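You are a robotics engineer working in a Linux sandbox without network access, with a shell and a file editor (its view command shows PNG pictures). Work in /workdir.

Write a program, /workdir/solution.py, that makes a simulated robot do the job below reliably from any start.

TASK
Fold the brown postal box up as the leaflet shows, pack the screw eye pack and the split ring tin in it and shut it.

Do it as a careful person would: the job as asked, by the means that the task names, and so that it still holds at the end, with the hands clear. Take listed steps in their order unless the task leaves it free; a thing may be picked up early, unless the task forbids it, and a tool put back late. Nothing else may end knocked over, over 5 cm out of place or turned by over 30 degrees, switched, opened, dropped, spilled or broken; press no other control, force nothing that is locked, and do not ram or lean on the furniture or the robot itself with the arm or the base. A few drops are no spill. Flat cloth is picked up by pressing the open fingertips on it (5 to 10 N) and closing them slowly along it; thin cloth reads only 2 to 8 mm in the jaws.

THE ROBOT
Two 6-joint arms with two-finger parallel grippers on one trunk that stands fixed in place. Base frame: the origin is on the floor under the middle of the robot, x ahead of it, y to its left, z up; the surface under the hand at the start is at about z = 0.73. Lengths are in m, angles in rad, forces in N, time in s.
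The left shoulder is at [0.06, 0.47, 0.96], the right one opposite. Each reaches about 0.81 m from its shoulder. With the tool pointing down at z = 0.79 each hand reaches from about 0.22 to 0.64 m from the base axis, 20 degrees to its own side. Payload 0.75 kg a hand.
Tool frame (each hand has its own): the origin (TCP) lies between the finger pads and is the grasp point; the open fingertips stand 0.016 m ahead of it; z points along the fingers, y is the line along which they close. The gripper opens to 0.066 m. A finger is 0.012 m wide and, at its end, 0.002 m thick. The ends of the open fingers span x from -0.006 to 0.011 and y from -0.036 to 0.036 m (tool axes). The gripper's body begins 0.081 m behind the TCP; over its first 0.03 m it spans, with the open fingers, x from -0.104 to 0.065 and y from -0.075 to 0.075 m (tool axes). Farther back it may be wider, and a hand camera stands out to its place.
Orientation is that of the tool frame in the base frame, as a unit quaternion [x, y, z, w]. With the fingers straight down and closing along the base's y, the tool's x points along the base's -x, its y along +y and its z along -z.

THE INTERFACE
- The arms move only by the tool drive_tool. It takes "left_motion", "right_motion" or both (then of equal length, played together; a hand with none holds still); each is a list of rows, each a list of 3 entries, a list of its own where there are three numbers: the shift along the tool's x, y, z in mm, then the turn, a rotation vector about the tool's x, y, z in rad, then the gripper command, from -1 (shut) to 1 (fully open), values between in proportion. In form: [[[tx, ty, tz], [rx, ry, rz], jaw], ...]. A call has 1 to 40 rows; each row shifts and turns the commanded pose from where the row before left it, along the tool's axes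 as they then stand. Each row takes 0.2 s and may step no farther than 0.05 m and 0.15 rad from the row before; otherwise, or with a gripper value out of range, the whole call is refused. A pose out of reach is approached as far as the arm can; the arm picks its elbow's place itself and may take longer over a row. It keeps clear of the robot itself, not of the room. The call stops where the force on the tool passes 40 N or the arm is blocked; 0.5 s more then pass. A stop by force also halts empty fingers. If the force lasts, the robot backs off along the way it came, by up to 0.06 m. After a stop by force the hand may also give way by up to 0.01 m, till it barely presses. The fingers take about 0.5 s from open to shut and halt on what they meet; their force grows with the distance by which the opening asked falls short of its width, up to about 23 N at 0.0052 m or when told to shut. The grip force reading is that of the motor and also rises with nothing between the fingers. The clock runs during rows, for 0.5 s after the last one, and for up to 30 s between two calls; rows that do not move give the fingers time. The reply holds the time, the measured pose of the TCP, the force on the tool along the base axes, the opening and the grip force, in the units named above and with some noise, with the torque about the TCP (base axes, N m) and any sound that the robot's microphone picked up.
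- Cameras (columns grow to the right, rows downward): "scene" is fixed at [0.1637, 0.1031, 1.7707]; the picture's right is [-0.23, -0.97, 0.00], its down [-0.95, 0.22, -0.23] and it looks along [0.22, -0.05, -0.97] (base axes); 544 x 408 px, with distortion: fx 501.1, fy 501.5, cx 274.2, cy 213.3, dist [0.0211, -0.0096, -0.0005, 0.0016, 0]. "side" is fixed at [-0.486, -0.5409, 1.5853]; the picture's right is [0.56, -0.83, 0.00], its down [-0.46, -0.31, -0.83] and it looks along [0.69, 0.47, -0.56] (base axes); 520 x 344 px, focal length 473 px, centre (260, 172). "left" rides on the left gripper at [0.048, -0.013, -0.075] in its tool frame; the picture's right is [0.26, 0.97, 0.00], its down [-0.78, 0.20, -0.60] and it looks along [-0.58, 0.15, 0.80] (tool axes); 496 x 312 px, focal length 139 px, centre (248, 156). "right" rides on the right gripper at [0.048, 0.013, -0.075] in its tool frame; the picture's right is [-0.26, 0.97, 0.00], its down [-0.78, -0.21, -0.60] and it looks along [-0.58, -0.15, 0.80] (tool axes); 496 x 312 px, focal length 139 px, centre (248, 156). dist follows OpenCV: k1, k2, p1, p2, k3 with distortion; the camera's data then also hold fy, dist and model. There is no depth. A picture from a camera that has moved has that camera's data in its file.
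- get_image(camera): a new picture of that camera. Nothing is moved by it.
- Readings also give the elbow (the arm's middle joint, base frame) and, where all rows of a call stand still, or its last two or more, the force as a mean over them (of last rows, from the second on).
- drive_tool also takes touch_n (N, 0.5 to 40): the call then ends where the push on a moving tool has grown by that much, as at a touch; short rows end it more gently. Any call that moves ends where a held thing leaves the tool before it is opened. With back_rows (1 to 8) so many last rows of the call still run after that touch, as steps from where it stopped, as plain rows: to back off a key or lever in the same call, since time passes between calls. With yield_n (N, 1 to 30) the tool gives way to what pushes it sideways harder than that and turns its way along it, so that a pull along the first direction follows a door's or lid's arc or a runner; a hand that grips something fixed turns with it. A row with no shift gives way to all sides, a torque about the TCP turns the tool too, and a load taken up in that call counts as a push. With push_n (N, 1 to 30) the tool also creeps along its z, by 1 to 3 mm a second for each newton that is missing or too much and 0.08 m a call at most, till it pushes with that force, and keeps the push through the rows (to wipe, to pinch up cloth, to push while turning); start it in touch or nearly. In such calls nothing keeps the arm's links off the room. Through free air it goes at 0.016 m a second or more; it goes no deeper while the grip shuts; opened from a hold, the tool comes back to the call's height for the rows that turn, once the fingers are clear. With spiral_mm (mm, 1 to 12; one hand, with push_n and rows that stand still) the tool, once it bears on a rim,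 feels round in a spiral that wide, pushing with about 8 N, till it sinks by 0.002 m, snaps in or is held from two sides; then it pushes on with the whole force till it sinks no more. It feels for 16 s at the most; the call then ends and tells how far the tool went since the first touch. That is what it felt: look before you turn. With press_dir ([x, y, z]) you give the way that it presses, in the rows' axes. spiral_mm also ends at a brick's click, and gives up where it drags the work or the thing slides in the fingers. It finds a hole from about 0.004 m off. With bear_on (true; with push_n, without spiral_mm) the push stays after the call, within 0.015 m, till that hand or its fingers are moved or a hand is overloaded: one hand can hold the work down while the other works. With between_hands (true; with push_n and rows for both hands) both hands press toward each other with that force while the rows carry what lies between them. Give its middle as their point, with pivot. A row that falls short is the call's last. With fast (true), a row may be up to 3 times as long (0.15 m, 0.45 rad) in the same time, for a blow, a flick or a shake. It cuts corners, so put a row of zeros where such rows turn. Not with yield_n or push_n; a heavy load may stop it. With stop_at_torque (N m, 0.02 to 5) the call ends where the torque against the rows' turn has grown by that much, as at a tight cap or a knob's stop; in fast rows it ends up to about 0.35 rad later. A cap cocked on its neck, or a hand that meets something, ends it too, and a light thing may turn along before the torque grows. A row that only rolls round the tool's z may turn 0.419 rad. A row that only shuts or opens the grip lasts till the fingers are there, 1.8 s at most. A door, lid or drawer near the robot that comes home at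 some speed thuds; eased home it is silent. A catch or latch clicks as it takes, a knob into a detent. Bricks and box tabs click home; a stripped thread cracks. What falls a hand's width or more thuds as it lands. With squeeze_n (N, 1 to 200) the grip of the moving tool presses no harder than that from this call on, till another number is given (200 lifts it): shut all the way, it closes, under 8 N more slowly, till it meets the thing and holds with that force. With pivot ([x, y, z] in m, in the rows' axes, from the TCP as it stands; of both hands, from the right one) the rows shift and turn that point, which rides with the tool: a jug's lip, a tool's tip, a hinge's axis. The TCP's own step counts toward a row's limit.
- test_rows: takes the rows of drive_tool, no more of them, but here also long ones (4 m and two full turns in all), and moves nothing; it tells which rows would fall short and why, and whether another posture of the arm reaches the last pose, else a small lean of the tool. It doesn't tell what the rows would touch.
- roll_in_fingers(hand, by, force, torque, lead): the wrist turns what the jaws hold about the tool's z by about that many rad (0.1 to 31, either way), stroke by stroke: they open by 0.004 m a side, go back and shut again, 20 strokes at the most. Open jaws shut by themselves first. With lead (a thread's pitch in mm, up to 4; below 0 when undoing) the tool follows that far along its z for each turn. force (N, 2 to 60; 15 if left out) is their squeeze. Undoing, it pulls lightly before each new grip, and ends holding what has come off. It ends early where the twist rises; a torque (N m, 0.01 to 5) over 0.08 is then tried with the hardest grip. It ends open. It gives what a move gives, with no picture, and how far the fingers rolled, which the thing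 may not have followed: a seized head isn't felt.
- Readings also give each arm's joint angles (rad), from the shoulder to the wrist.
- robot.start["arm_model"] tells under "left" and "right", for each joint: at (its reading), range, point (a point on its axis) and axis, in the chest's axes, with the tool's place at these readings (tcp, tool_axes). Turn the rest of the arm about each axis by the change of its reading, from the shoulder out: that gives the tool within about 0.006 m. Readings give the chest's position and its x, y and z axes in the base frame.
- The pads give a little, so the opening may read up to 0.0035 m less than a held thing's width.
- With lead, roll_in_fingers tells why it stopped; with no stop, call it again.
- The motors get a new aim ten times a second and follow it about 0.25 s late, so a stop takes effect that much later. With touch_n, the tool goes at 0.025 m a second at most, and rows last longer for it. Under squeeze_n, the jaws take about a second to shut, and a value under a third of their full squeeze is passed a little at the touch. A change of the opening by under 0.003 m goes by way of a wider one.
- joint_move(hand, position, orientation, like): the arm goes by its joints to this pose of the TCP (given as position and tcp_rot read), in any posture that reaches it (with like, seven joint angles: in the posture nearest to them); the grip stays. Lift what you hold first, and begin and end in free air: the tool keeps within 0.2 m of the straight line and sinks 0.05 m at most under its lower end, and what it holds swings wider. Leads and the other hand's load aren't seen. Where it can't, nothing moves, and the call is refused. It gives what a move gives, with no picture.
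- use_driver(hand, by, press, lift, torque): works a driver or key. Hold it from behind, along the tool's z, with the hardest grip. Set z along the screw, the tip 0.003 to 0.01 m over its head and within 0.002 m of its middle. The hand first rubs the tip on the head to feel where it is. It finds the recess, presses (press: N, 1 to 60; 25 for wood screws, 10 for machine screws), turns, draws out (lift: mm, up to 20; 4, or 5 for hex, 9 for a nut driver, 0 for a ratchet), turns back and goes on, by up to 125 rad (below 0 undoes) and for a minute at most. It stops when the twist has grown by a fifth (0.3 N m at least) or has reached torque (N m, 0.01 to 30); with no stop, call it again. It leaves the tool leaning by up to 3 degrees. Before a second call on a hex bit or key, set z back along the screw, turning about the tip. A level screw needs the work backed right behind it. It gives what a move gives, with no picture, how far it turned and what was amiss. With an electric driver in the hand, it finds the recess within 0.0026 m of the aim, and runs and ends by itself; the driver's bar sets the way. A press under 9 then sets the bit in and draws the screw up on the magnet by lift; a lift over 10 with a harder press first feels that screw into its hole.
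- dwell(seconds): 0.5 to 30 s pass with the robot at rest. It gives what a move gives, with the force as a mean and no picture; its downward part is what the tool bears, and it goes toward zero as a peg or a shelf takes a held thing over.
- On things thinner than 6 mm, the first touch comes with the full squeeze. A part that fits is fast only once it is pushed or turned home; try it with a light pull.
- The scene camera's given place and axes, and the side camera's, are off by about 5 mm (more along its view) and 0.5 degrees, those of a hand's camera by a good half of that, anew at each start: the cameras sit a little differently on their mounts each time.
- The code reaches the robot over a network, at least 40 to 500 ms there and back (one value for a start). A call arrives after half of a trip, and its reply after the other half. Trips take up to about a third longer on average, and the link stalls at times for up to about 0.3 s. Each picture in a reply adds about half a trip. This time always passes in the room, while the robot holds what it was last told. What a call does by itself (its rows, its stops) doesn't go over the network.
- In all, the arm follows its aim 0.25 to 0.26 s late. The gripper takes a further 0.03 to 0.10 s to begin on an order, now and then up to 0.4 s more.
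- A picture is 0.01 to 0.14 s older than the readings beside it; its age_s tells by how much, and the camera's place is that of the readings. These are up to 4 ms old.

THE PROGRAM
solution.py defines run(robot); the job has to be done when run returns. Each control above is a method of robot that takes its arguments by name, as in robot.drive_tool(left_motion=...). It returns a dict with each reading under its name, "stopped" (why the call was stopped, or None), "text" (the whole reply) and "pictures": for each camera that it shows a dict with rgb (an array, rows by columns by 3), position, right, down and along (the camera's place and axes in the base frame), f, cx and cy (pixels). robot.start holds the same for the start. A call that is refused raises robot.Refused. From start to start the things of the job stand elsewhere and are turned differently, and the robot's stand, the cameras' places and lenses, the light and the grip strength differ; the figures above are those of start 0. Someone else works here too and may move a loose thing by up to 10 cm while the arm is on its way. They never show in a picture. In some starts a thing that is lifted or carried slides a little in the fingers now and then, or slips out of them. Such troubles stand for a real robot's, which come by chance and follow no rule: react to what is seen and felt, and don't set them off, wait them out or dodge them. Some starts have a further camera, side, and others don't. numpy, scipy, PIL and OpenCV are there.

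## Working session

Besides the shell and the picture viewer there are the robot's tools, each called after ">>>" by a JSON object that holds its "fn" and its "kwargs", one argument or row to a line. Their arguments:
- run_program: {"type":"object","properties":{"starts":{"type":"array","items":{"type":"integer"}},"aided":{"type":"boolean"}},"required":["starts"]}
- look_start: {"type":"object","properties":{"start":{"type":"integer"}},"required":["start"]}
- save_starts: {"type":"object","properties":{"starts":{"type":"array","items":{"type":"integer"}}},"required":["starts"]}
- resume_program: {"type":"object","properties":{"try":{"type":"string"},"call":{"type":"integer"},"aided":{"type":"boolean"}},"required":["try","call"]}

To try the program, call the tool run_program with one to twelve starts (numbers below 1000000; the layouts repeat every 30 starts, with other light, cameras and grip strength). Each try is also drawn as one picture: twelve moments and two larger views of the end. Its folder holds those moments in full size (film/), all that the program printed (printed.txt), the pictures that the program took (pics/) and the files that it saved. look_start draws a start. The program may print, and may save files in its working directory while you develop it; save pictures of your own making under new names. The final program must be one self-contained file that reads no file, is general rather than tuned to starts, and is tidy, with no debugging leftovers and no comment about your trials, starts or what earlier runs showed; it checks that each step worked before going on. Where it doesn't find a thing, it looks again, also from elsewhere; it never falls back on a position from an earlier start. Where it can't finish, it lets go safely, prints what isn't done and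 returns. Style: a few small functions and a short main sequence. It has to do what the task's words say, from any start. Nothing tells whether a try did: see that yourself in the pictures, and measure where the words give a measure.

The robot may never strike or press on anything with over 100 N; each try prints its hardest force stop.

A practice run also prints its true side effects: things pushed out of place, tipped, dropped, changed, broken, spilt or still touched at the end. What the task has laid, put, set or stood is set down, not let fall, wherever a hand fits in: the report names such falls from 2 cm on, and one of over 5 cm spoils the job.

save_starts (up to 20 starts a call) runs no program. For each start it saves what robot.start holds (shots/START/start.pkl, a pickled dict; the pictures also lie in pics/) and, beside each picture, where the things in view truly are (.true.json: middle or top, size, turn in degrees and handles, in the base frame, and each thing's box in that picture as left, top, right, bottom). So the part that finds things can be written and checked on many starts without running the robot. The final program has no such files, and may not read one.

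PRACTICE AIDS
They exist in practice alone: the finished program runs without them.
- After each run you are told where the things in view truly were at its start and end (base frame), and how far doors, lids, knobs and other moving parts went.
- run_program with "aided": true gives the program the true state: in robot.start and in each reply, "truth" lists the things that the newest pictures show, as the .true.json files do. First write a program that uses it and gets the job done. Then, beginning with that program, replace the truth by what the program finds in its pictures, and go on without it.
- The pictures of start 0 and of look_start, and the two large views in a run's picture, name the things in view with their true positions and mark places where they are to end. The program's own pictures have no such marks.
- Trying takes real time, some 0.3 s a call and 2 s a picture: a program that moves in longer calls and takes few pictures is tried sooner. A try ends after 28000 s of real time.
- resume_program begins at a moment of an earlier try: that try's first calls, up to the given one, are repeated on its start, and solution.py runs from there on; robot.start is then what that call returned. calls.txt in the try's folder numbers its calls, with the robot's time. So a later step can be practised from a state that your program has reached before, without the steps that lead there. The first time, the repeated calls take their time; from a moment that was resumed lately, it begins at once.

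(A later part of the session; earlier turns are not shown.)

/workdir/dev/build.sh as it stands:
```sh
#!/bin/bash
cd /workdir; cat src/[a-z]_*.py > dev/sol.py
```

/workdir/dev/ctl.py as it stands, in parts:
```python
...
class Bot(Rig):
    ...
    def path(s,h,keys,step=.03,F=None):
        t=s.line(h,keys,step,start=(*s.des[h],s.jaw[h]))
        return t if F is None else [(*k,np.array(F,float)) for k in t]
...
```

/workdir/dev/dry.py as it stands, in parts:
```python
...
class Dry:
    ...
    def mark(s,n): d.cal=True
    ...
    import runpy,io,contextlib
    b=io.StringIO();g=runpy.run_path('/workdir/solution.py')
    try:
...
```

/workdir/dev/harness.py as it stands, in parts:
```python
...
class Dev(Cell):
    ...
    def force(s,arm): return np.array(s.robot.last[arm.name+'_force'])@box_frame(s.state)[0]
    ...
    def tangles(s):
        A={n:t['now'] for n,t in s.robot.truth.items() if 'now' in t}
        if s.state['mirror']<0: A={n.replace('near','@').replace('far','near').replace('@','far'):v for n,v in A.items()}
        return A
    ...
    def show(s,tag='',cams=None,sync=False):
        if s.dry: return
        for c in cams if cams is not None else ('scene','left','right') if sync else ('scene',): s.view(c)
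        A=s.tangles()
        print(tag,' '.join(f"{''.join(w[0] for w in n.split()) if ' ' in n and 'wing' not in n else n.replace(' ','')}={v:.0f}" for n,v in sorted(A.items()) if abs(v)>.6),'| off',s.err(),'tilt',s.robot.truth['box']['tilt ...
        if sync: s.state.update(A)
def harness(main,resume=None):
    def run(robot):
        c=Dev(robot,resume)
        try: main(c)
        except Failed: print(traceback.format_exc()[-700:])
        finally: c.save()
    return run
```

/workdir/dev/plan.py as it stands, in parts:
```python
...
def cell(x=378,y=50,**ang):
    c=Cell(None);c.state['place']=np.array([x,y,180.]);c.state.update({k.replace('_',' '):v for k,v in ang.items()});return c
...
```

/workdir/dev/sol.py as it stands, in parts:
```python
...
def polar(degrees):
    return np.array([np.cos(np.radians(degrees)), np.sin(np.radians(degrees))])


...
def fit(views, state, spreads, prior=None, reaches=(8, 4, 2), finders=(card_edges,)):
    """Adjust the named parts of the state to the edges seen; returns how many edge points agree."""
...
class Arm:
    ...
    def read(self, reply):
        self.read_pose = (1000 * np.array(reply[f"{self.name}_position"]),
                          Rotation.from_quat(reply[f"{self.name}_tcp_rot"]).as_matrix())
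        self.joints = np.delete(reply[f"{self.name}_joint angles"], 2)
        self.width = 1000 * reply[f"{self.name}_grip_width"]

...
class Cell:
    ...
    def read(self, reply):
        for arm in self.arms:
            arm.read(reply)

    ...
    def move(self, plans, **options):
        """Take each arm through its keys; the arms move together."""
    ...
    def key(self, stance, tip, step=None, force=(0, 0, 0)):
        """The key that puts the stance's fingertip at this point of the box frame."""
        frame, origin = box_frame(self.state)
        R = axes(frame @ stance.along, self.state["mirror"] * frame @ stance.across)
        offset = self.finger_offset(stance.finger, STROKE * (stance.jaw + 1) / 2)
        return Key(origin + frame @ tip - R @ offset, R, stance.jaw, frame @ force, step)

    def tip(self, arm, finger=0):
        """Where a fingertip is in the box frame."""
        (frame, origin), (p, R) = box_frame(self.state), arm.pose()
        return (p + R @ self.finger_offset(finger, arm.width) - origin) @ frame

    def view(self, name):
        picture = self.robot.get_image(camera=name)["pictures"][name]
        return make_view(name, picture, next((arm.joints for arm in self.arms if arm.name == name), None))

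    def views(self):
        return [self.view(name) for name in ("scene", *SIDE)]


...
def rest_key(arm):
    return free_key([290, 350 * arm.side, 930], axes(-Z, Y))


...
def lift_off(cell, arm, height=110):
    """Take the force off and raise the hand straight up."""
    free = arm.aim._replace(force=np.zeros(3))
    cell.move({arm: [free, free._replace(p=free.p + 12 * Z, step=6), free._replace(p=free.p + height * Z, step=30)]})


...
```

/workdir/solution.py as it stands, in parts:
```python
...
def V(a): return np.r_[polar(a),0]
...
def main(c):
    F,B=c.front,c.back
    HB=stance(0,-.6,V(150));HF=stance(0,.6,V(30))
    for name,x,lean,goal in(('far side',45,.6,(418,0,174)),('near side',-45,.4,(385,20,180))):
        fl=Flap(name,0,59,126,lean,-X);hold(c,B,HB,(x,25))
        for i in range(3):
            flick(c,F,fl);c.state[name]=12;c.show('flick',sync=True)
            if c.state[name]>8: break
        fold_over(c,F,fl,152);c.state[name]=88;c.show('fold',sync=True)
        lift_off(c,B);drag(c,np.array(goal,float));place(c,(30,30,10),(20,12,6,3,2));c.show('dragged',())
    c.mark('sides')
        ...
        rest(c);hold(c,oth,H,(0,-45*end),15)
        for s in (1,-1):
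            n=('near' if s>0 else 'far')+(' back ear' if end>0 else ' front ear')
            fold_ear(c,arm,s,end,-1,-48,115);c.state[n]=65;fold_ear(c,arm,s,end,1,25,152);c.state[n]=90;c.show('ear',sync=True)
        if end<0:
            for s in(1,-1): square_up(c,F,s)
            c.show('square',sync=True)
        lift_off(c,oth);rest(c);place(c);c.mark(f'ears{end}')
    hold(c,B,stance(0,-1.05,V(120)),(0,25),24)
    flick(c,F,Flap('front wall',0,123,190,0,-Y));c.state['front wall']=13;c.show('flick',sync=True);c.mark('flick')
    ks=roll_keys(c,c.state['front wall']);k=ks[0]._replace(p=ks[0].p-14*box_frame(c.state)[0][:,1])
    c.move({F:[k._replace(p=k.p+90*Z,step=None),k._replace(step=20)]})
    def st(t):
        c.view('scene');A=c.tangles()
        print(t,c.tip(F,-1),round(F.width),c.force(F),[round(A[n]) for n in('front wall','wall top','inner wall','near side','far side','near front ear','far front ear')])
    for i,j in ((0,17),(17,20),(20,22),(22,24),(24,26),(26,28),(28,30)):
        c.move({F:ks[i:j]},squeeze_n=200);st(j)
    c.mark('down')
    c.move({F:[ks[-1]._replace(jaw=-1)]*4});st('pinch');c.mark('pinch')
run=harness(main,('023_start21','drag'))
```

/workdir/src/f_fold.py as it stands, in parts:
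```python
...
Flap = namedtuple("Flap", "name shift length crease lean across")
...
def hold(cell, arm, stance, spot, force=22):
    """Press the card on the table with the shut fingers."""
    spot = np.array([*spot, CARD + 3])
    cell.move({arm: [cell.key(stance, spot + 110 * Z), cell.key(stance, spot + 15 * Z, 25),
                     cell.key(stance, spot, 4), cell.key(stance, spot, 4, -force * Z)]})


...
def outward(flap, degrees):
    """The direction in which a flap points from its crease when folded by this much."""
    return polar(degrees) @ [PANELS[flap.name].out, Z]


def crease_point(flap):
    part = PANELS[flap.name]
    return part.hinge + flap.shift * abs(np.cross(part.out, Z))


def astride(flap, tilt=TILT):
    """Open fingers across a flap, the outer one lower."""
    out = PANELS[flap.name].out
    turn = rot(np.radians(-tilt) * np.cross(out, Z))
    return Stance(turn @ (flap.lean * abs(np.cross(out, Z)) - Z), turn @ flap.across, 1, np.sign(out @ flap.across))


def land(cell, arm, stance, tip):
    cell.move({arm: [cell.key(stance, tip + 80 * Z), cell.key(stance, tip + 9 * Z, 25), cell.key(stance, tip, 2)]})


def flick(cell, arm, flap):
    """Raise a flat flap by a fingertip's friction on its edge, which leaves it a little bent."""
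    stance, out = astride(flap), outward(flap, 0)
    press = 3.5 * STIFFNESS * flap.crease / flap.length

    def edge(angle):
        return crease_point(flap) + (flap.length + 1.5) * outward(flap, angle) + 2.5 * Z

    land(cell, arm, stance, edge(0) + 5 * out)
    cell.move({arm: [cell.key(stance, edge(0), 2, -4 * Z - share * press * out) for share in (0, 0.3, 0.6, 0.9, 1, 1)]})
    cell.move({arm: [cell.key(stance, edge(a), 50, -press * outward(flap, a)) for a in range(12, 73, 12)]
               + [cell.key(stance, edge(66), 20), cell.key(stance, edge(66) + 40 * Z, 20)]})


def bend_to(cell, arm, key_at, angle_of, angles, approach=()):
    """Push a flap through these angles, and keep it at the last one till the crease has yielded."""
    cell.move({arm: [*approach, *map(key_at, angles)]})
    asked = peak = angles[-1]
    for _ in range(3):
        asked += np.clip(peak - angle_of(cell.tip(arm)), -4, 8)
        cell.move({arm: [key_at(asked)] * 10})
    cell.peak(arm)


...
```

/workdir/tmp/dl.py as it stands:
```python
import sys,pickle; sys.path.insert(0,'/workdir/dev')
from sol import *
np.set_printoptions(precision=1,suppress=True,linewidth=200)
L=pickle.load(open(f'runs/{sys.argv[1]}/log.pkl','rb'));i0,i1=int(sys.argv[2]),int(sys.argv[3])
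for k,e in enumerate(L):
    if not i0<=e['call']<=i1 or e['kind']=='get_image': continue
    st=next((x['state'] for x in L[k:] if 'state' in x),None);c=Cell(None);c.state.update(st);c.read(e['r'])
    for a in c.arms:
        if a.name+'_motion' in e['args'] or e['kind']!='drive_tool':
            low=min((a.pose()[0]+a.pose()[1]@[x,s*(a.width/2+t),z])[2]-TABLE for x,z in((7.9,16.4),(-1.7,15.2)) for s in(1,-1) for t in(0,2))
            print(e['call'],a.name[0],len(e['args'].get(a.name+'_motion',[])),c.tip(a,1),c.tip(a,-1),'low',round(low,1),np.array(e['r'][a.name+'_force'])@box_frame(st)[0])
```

>>> {"fn": "resume_program", "kwargs": {
  "try": "023_start21",
  "call": 40,
  "aided": true
}}

```text
start 21: the program ran to its end; ended at 374 s after 147 calls; force stops 0; side effects: post box is still touched; post box front is still touched; picture: runs/038_start21/film.png
truly, at the start (base frame, m): brown postal box middle [0.38, 0.053, 0.731], turned -175.0 degrees; screw eye pack middle [0.415, 0.415, 0.738], turned 89.0 degrees; brown postal box inside top [0.38, 0.051, 0.733], turned -175.0 degrees; split ring tin middle [0.426, -0.306, 0.738], turned 172.0 degrees; brown postal box inner wall middle [0.366, 0.214, 0.731], turned to -0.0 degrees (shut 90.0, open 0.0); brown postal box wall top middle [0.369, 0.181, 0.731], turned to -0.0 degrees (shut 90.0, open 0.0); brown postal box front wall middle [0.372, 0.149, 0.731], turned to -0.0 degrees (shut 90.0, open 0.0); brown postal box lid middle [0.396, -0.134, 0.731], turned to -0.0 degrees (shut 90.0, open 0.0); brown postal box back wall middle [0.388, -0.043, 0.731], turned to -0.0 degrees (shut 90.0, open 0.0); brown postal box right lid wing middle [0.283, -0.147, 0.731], turned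 to 0.0 degrees (shut 90.0, open 0.0); brown postal box right back ear middle [0.262, -0.051, 0.731], turned to 0.0 degrees (shut 90.0, open 0.0); brown postal box right front ear middle [0.246, 0.134, 0.731], turned to -0.0 degrees (shut 90.0, open 0.0); brown postal box left front ear middle [0.497, 0.156, 0.731], turned to -0.0 degrees (shut 90.0, open 0.0); brown postal box lid flap middle [0.404, -0.22, 0.731], turned to -0.0 degrees (shut 90.0, open 0.0); brown postal box right side middle [0.254, 0.042, 0.731], turned to -0.0 degrees (shut 90.0, open 0.0); brown postal box left lid wing middle [0.51, -0.127, 0.731], turned to 0.0 degrees (shut 90.0, open 0.0)
truly, at the end (base frame, m): brown postal box middle [0.396, 0.024, 0.731], turned 178.0 degrees; screw eye pack middle [0.415, 0.415, 0.738], turned 89.0 degrees; brown postal box inside top [0.396, 0.023, 0.733], turned 178.0 degrees; split ring tin middle [0.426, -0.319, 0.738], turned 168.0 degrees; brown postal box front wall middle [0.399, 0.12, 0.732], turned to 0.2 degrees (shut 90.0, open 0.0); brown postal box back wall middle [0.393, -0.072, 0.731], turned to 0.1 degrees (shut 90.0, open 0.0); brown postal box wall top middle [0.4, 0.153, 0.732], turned to -0.3 degrees (shut 90.0, open 0.0); brown postal box left front ear middle [0.467, 0.088, 0.763], turned to 85.3 degrees (shut 90.0, open 0.0); brown postal box right front ear middle [0.332, 0.09, 0.76], turned to 88.1 degrees (shut 90.0, open 0.0); brown postal box right back ear middle [0.328, -0.037, 0.76], turned to 89.5 degrees (shut 90.0, open 0.0); brown postal box left back ear middle [0.463, -0.043, 0.763], turned to 86.1 degrees (shut 90.0, open 0.0); brown postal box inner wall middle [0.401, 0.186, 0.732], turned to -0.1 degrees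 (shut 90.0, open 0.0); brown postal box right side middle [0.301, 0.027, 0.761], turned to 91.6 degrees (shut 90.0, open 0.0); brown postal box left side middle [0.495, 0.021, 0.761], turned to 86.5 degrees (shut 90.0, open 0.0); brown postal box lid middle [0.39, -0.163, 0.732], turned to -0.1 degrees (shut 90.0, open 0.0); brown postal box right lid wing middle [0.277, -0.163, 0.732], turned to 0.1 degrees (shut 90.0, open 0.0)
truly, parts that move: brown postal box inner wall turns from 90 (shut) to 0 (open) degrees: -0 at the start, -0.1 to 0.2 on the way, -0.1 at the end; brown postal box wall top turns from 90 (shut) to 0 (open) degrees: -0 at the start, -0.3 to 0.5 on the way, -0.3 at the end; brown postal box front wall turns from 90 (shut) to 0 (open) degrees: -0 at the start, -0.1 to 0.4 on the way, 0.2 at the end; brown postal box lid turns from 90 (shut) to 0 (open) degrees: -0 at the start, -0.2 to -0 on the way, -0.1 at the end; brown postal box back wall turns from 90 (shut) to 0 (open) degrees: -0 at the start, -0 to 0.2 on the way, 0.1 at the end; brown postal box right lid wing turns from 90 (shut) to 0 (open) degrees: 0 at the start, 0 to 0.2 on the way, 0.1 at the end; brown postal box right back ear turns from 90 (shut) to 0 (open) degrees: 0 at the start, -58.8 to 156.8 on the way, 89.5 at the end; brown postal box right front ear turns from 90 (shut) to 0 (open) degrees: -0 at the start, -58.8 to 156.9 on the way, 88.1 at the end
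flick fs=12 | off [-0.3 -7.   1.3] tilt 0
fold fbe=-11 fs=86 | off [-0.3 -7.   2.3] tilt 0
dragged fbe=-11 ffe=-11 fs=86 | off [-5.6 -5.7  0.5] tilt 0
flick fbe=-11 ffe=-11 fs=85 ns=2 | off [-6.6 -5.8 -0.5] tilt 0
flick fbe=-11 ffe=-11 fs=85 ns=26 | off [-8.6 -6.9 -1.5] tilt 0
fold fbe=-11 ffe=-11 fs=85 nbe=-31 nfe=-31 ns=91 | off [-8.6 -5.9 -1.5] tilt 0
dragged fbe=-11 ffe=-11 fs=85 nbe=-31 nfe=-31 ns=90 | off [-4.9 -4.8  0.5] tilt 0
MARK sides 92 t 170
ear fbe=-11 ffe=-11 fs=84 nbe=90 nfe=-31 ns=81 | off [-5.9 -3.9  0.5] tilt 0
ear fbe=86 ffe=-11 fs=80 nbe=90 nfe=-31 ns=81 | off [-5.9 -3.9  0.5] tilt 0
MARK ears1 125 t 249
ear fbe=86 ffe=-11 fs=80 nbe=90 nfe=88 ns=80 | off [-5.5 -5.5  0.6] tilt 0
ear fbe=86 ffe=85 fs=81 nbe=89 nfe=88 ns=80 | off [-5.5 -5.5  0.6] tilt 0
square fbe=86 ffe=85 fs=86 nbe=89 nfe=88 ns=92 | off [-5.5 -5.5  0.6] tilt 0
MARK ears-1 163 t 340
flick fbe=86 ffe=85 fs=86 nbe=90 nfe=88 ns=92 | off [-4.6 -4.7  0.4] tilt 0
MARK flick 170 t 357
17 [  5.5 -14.3  77.3] 62 [ 8.8 -9.5  1.9] [0, 0, 0, 92, 86, 88, 85]
20 [  2.5 -27.1  72.1] 59 [-10.2  12.2  -4.1] [0, 0, 0, 92, 86, 88, 85]
22 [  1.5 -26.9  60.1] 64 [0.3 1.3 3.5] [0, 0, 0, 92, 86, 88, 85]
24 [  0.6 -31.1  40.7] 56 [ 8.6 -8.7  2.6] [0, 0, 0, 92, 86, 88, 85]
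26 [ -1.8 -39.3  24.4] 46 [-0.6  0.9  3.9] [0, 0, 0, 92, 86, 88, 85]
28 [ -1.7 -47.3  10. ] 30 [-0.9  1.3  3.4] [0, 0, 0, 92, 86, 88, 85]
30 [  1.  -59.2   4.2] 11 [-9.7 10.4 -4.7] [0, 0, 0, 92, 86, 88, 85]
MARK down 185 t 372
pinch [  1.1 -66.2   3.5] 0 [-4.2  4.6  4.9] [0, 0, 0, 92, 86, 88, 85]
MARK pinch 187 t 374
```

```bash
cd /workdir
python3 tmp/dl.py 038_start21 41 45 | grep ' l '; echo near1; python3 tmp/dl.py 038_start21 62 75| grep ' l '; echo front; python3 tmp/dl.py 038_start21 164 168| grep ' l '; echo goodfront;  python3 tmp/dl.py 027_start21 152 156 | grep ' l '
```

```text
42 l 22 [-164.2   -1.5    4.1] [-97.5  -1.1  13.4] low 1.1 [10.9 -7.2  5.8]
43 l 8 [-156.9   -1.7    4.7] [-89.6  -2.4  14.6] low 1.8 [-3.5 -7.7  9.5]
44 l 11 [-120.4   -1.2   97.5] [-53.3  -1.8 106.7] low 94.6 [-0.8  0.3 -5.5]
near1
65 l 23 [96.5  1.  13. ] [163.8   0.8   3.6] low 1.3 [ 4.6 -6.7  4.6]
66 l 8 [88.  -0.8 12.3] [155.4  -0.3   2.9] low 0.6 [14.4 -6.   8. ]
67 l 11 [ 53.9  -1.1 105.5] [121.2  -1.4  95.8] low 93.5 [-0.3 -0.9 -4.8]
71 l 10 [95.1 -0.7 11.3] [162.5  -0.6   1.9] low -0.4 [ 4.5 -6.9  5.6]
72 l 8 [86.3 -1.4 12.2] [153.7  -0.8   2.8] low 0.4 [15.4 -5.8  9.1]
73 l 11 [ 56.9   1.1 108.1] [124.2  -0.2  98.5] low 96.2 [-0.6 -0.4 -5.6]
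front
165 l 14 [   1.9 -196.8    2.9] [   1.6 -129.4   11.9] low 2.4 [ 2.1 -2.7  3.3]
166 l 8 [   1.8 -188.5    1.9] [   2.4 -121.2   11.1] low 1.3 [  7.  -12.    4.7]
167 l 10 [  -0.3 -118.9  157.3] [  0.  -51.5 166.6] low 156.7 [-0.2  0.5 -4.7]
goodfront
153 l 15 [   2.6 -197.3    1.9] [   2.6 -130.2   10.8] low 1.4 [ 3.  -2.4  3.9]
154 l 8 [   2.9 -188.3    1.3] [   3.8 -120.9   10.3] low 0.7 [  8.  -15.1   6.6]
155 l 10 [   1.  -117.5  156.8] [  1.6 -50.5 166.2] low 156.3 [-0.9  0.5 -5.1]
```

```bash
cd /workdir; python3 - <<'E'
s=open('src/f_fold.py').read()
i=s.index('def flick');j=s.index('def bend_to')
s=s[:i]+'''def flick(cell, arm, flap, press=13):
    """Raise a flat flap by a fingertip's friction on its edge, which leaves it a little bent."""
    stance = astride(flap)

    def edge(angle):
        return crease_point(flap) + (flap.length + 1.5) * outward(flap, angle) + 1.5 * Z

    out = outward(flap, 0)
    land(cell, arm, stance, edge(0) + 6 * out)
    cell.move({arm: [cell.key(stance, edge(0), 2, -down * Z - share * press * out)
                     for down, share in ((4, 0), (4, 0.4), (4, 0.7), (4, 1), (8, 1), (8, 1), (4, 1))]})
    cell.move({arm: [cell.key(stance, edge(a), 50, -press * outward(flap, a)) for a in range(18, 73, 18)]
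               + [cell.key(stance, edge(66), 20), cell.key(stance, edge(66) + 40 * Z, 20)]})


'''+s[j:]
open('src/f_fold.py','w').write(s)
s=open('solution.py').read()
i=s.index("    HB=stance");j=s.index("    ks=roll_keys")
s=s[:i]+'''    hold(c,B,stance(0,-1.05,V(120)),(0,25),24)
    for i in range(3):
        flick(c,F,Flap('front wall',0,123,190,0,-Y));c.state['front wall']=13;c.show('flick',sync=True)
        if c.state['front wall']>8: break
    c.mark('flick')
'''+s[j:].replace("('023_start21','drag')","('038_start21','ears-1')")
open('solution.py','w').write(s)
E
python3 dev/dry.py 21
```

```text
dry ok 39 s
```

>>> {"fn": "resume_program", "kwargs": {
  "try": "038_start21",
  "call": 163,
  "aided": true
}}

```text
start 21: the program ran to its end; ended at 383 s after 30 calls; force stops 0; side effects: post box is still touched; post box front is still touched; post box inner is still touched; picture: runs/039_start21/film.png
truly, at the start (base frame, m): brown postal box middle [0.38, 0.053, 0.731], turned -175.0 degrees; screw eye pack middle [0.415, 0.415, 0.738], turned 89.0 degrees; brown postal box inside top [0.38, 0.051, 0.733], turned -175.0 degrees; split ring tin middle [0.426, -0.306, 0.738], turned 172.0 degrees; brown postal box inner wall middle [0.366, 0.214, 0.731], turned to -0.0 degrees (shut 90.0, open 0.0); brown postal box wall top middle [0.369, 0.181, 0.731], turned to -0.0 degrees (shut 90.0, open 0.0); brown postal box front wall middle [0.372, 0.149, 0.731], turned to -0.0 degrees (shut 90.0, open 0.0); brown postal box lid middle [0.396, -0.134, 0.731], turned to -0.0 degrees (shut 90.0, open 0.0); brown postal box back wall middle [0.388, -0.043, 0.731], turned to -0.0 degrees (shut 90.0, open 0.0); brown postal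 box right lid wing middle [0.283, -0.147, 0.731], turned to 0.0 degrees (shut 90.0, open 0.0); brown postal box right back ear middle [0.262, -0.051, 0.731], turned to 0.0 degrees (shut 90.0, open 0.0); brown postal box right front ear middle [0.246, 0.134, 0.731], turned to -0.0 degrees (shut 90.0, open 0.0); brown postal box left front ear middle [0.497, 0.156, 0.731], turned to -0.0 degrees (shut 90.0, open 0.0); brown postal box lid flap middle [0.404, -0.22, 0.731], turned to -0.0 degrees (shut 90.0, open 0.0); brown postal box right side middle [0.254, 0.042, 0.731], turned to -0.0 degrees (shut 90.0, open 0.0); brown postal box left lid wing middle [0.51, -0.127, 0.731], turned to 0.0 degrees (shut 90.0, open 0.0)
truly, at the end (base frame, m): brown postal box middle [0.397, 0.024, 0.731], turned 178.0 degrees; screw eye pack middle [0.415, 0.415, 0.738], turned 89.0 degrees; brown postal box inside top [0.397, 0.022, 0.733], turned 178.0 degrees; split ring tin middle [0.426, -0.319, 0.738], turned 168.0 degrees; brown postal box front wall middle [0.399, 0.09, 0.761], turned to 90.0 degrees (shut 90.0, open 0.0); brown postal box inner wall middle [0.399, 0.084, 0.764], turned to 109.1 degrees (shut 90.0, open 0.0); brown postal box wall top middle [0.399, 0.087, 0.792], turned to 71.1 degrees (shut 90.0, open 0.0); brown postal box back wall middle [0.394, -0.072, 0.731], turned to 0.1 degrees (shut 90.0, open 0.0); brown postal box left front ear middle [0.466, 0.085, 0.761], turned to 89.6 degrees (shut 90.0, open 0.0); brown postal box right front ear middle [0.332, 0.089, 0.76], turned to 89.6 degrees (shut 90.0, open 0.0); brown postal box right back ear middle [0.329, -0.038, 0.76], turned to 89.3 degrees (shut 90.0, open 0.0); brown postal box left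 back ear middle [0.462, -0.043, 0.761], turned to 86.0 degrees (shut 90.0, open 0.0); brown postal box right side middle [0.301, 0.027, 0.761], turned to 91.2 degrees (shut 90.0, open 0.0); brown postal box left side middle [0.494, 0.021, 0.761], turned to 89.6 degrees (shut 90.0, open 0.0); brown postal box lid middle [0.392, -0.163, 0.732], turned to -0.1 degrees (shut 90.0, open 0.0); brown postal box right lid wing middle [0.278, -0.163, 0.732], turned to 0.1 degrees (shut 90.0, open 0.0)
truly, parts that move: brown postal box inner wall turns from 90 (shut) to 0 (open) degrees: -0 at the start, -0.6 to 109.1 on the way, 109.1 at the end; brown postal box wall top turns from 90 (shut) to 0 (open) degrees: -0 at the start, -0.6 to 96.5 on the way, 71.1 at the end; brown postal box front wall turns from 90 (shut) to 0 (open) degrees: -0 at the start, -0.1 to 90 on the way, 90 at the end; brown postal box lid turns from 90 (shut) to 0 (open) degrees: -0 at the start, -0.2 to -0 on the way, -0.1 at the end; brown postal box back wall turns from 90 (shut) to 0 (open) degrees: -0 at the start, -0 to 0.2 on the way, 0.1 at the end; brown postal box right lid wing turns from 90 (shut) to 0 (open) degrees: 0 at the start, 0 to 0.2 on the way, 0.1 at the end; brown postal box right back ear turns from 90 (shut) to 0 (open) degrees: 0 at the start, -58.8 to 156.8 on the way, 89.3 at the end; brown postal box right front ear turns from 90 (shut) to 0 (open) degrees: -0 at the start, -58.8 to 156.9 on the way, 89.6 at the end
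flick fbe=86 ffe=85 fs=86 fw=1 nbe=89 nfe=88 ns=92 | off [-5.6 -4.7  0.4] tilt 0
flick fbe=86 ffe=85 fs=86 fw=21 nbe=89 nfe=88 ns=92 wt=6 | off [-5.6 -3.7  0.4] tilt 0
MARK flick 176 t 366
17 [  2.6 -11.4  82.3] 62 [ 5.9 -9.7  3.9] [90, 58, 13, 92, 86, 90, 92]
20 [  2.4 -23.1  79.6] 59 [-7.6 10.1 -0.1] [85, 64, 12, 92, 86, 90, 89]
22 [  2.  -21.4  64.6] 64 [-1.   1.8  6.9] [84, 82, 14, 92, 87, 89, 89]
24 [  1.6 -23.8  49.5] 56 [10.  -7.7  9.4] [83, 81, 36, 91, 90, 89, 89]
26 [  1.2 -32.   26.4] 45 [ 3.6 -1.7  4.1] [89, 94, 56, 91, 90, 90, 90]
28 [  0.2 -39.7  15.4] 30 [-2.   4.3  6.2] [89, 96, 64, 91, 90, 90, 90]
30 [  0.8 -46.2  15.2] 19 [-6.4 10.1  3. ] [89, 81, 87, 91, 90, 90, 90]
MARK down 191 t 381
pinch [ -0.  -57.1  14.7] 8 [ 5.8 -5.8 16. ] [90, 71, 109, 91, 90, 90, 90]
MARK pinch 193 t 383
```

```bash
cd /workdir
cat > solution.py <<'E'
import sys; sys.path.insert(0,'/workdir/dev')
from harness import *
def V(a): return np.r_[polar(a),0]
def place(c,sp=(10,10,3),r=(12,6,3,2)): fit(c.views(),c.state,{'place':list(sp)},reaches=r)
def rest(c): c.move({a:[rest_key(a)] for a in c.arms})
def main(c):
    F,B=c.front,c.back
    def st(t):
        c.view('scene');A=c.tangles()
        print(t,c.tip(F,-1),round(F.width),c.force(F),[round(A[n]) for n in('front wall','wall top','inner wall','near side','far side')])
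    k=F.aim._replace(force=0*Z)
    for w in (12,0,16,30):
        c.move({F:[k._replace(jaw=w/33-1)]*3},squeeze_n=200);st(w)
    lift_off(c,F);st('off');lift_off(c,B);rest(c);c.show('tray',sync=True);place(c);c.mark('tray')
run=harness(main,('039_start21','pinch'))
E
python3 dev/dry.py 21
```

```text
dry ok 21 s
```

>>> {"fn": "resume_program", "kwargs": {
  "try": "039_start21",
  "call": 193,
  "aided": true
}}

```text
start 21: the program ran to its end; ended at 400 s after 18 calls; force stops 0; side effects: none; picture: runs/040_start21/film.png
truly, at the start (base frame, m): brown postal box middle [0.38, 0.053, 0.731], turned -175.0 degrees; screw eye pack middle [0.415, 0.415, 0.738], turned 89.0 degrees; brown postal box inside top [0.38, 0.051, 0.733], turned -175.0 degrees; split ring tin middle [0.426, -0.306, 0.738], turned 172.0 degrees; brown postal box inner wall middle [0.366, 0.214, 0.731], turned to -0.0 degrees (shut 90.0, open 0.0); brown postal box wall top middle [0.369, 0.181, 0.731], turned to -0.0 degrees (shut 90.0, open 0.0); brown postal box front wall middle [0.372, 0.149, 0.731], turned to -0.0 degrees (shut 90.0, open 0.0); brown postal box lid middle [0.396, -0.134, 0.731], turned to -0.0 degrees (shut 90.0, open 0.0); brown postal box back wall middle [0.388, -0.043, 0.731], turned to -0.0 degrees (shut 90.0, open 0.0); brown postal box right lid wing middle [0.283, -0.147, 0.731], turned to 0.0 degrees (shut 90.0, open 0.0); brown postal box right back ear middle [0.262, -0.051, 0.731], turned to 0.0 degrees (shut 90.0, open 0.0); brown postal box right front ear middle [0.246, 0.134, 0.731], turned to -0.0 degrees (shut 90.0, open 0.0); brown postal box left front ear middle [0.497, 0.156, 0.731], turned to -0.0 degrees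 (shut 90.0, open 0.0); brown postal box lid flap middle [0.404, -0.22, 0.731], turned to -0.0 degrees (shut 90.0, open 0.0); brown postal box right side middle [0.254, 0.042, 0.731], turned to -0.0 degrees (shut 90.0, open 0.0); brown postal box left lid wing middle [0.51, -0.127, 0.731], turned to 0.0 degrees (shut 90.0, open 0.0)
truly, at the end (base frame, m): brown postal box middle [0.397, 0.025, 0.732], turned 178.0 degrees; screw eye pack middle [0.415, 0.415, 0.738], turned 89.0 degrees; brown postal box inside top [0.397, 0.023, 0.733], turned 178.0 degrees; split ring tin middle [0.426, -0.319, 0.738], turned 168.0 degrees; brown postal box lid flap middle [0.389, -0.249, 0.732], turned to 0.1 degrees (shut 90.0, open 0.0); brown postal box right lid wing middle [0.278, -0.162, 0.732], turned to 0.1 degrees (shut 90.0, open 0.0); brown postal box lid middle [0.392, -0.162, 0.732], turned to -0.1 degrees (shut 90.0, open 0.0); brown postal box right front ear middle [0.332, 0.09, 0.76], turned to 89.6 degrees (shut 90.0, open 0.0); brown postal box wall top middle [0.399, 0.088, 0.791], turned to 76.9 degrees (shut 90.0, open 0.0); brown postal box front wall middle [0.399, 0.091, 0.761], turned to 89.7 degrees (shut 90.0, open 0.0); brown postal box inner wall middle [0.399, 0.084, 0.763], turned to 102.2 degrees (shut 90.0, open 0.0); brown postal box left lid wing middle [0.505, -0.169, 0.732], turned to 0.1 degrees (shut 90.0, open 0.0); brown postal box back wall middle [0.394, -0.072, 0.732], turned to 0.0 degrees (shut 90.0, open 0.0); brown postal box right back ear middle [0.329, -0.037, 0.76], turned to 89.2 degrees (shut 90.0, open 0.0); brown postal box left front ear middle [0.466, 0.086, 0.761], turned to 89.6 degrees (shut 90.0, open 0.0); brown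 postal box right side middle [0.301, 0.027, 0.761], turned to 91.2 degrees (shut 90.0, open 0.0)
truly, parts that move: brown postal box inner wall turns from 90 (shut) to 0 (open) degrees: -0 at the start, -0.6 to 109.1 on the way, 102.2 at the end; brown postal box wall top turns from 90 (shut) to 0 (open) degrees: -0 at the start, -0.6 to 96.5 on the way, 76.9 at the end; brown postal box front wall turns from 90 (shut) to 0 (open) degrees: -0 at the start, -0 to 90 on the way, 89.7 at the end; brown postal box lid turns from 90 (shut) to 0 (open) degrees: -0 at the start, -0.2 to -0 on the way, -0.1 at the end; brown postal box back wall turns from 90 (shut) to 0 (open) degrees: -0 at the start, -0 to 0.2 on the way, 0 at the end; brown postal box right lid wing turns from 90 (shut) to 0 (open) degrees: 0 at the start, 0 to 0.1 on the way, 0.1 at the end; brown postal box right back ear turns from 90 (shut) to 0 (open) degrees: 0 at the start, 0 to 89.4 on the way, 89.2 at the end; brown postal box right front ear turns from 90 (shut) to 0 (open) degrees: -0 at the start, -0 to 89.6 on the way, 89.6 at the end
12 [  2.4 -56.    5. ] 12 [-0.6  1.6  1.4] [90, 76, 104, 91, 89]
0 [  2.  -57.    5.5] 8 [-2.   4.1  0.3] [90, 76, 104, 91, 89]
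16 [  1.8 -55.6   4.2] 16 [-2.8  5.  -5.2] [90, 77, 102, 91, 89]
30 [  2.4 -49.3   4.7] 30 [-3.7  3.4 -5.9] [90, 77, 102, 91, 89]
off [  0.8 -48.9 119.3] 30 [ 0.2  0.8 -5.5] [90, 77, 102, 91, 89]
tray fbe=86 ffe=90 fs=89 fw=90 iw=102 nbe=89 nfe=90 ns=91 wt=77 | off [-5.6 -5.7  0.4] tilt 0
MARK tray 211 t 399
```

```bash
cd /workdir; ls; wc -l src/*.py dev/*.py; cat solution.py
```

```text
dev
pics
runs
shots
solution.py
src
start0
tmp
   175 src/a_model.py
   233 src/b_vision.py
   163 src/c_motion.py
    48 src/d_setup.py
    45 src/e_drag.py
   128 src/f_fold.py
    27 src/g_roll.py
   128 dev/ctl.py
    88 dev/dry.py
    55 dev/flat.py
    60 dev/harness.py
   104 dev/lib.py
    31 dev/plan.py
   819 dev/sol.py
    19 dev/stage.py
  2123 total
import sys; sys.path.insert(0,'/workdir/dev')
from harness import *
def V(a): return np.r_[polar(a),0]
def place(c,sp=(10,10,3),r=(12,6,3,2)): fit(c.views(),c.state,{'place':list(sp)},reaches=r)
def rest(c): c.move({a:[rest_key(a)] for a in c.arms})
def main(c):
    F,B=c.front,c.back
    def st(t):
        c.view('scene');A=c.tangles()
        print(t,c.tip(F,-1),round(F.width),c.force(F),[round(A[n]) for n in('front wall','wall top','inner wall','near side','far side')])
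    k=F.aim._replace(force=0*Z)
    for w in (12,0,16,30):
        c.move({F:[k._replace(jaw=w/33-1)]*3},squeeze_n=200);st(w)
    lift_off(c,F);st('off');lift_off(c,B);rest(c);c.show('tray',sync=True);place(c);c.mark('tray')
run=harness(main,('039_start21','pinch'))
```

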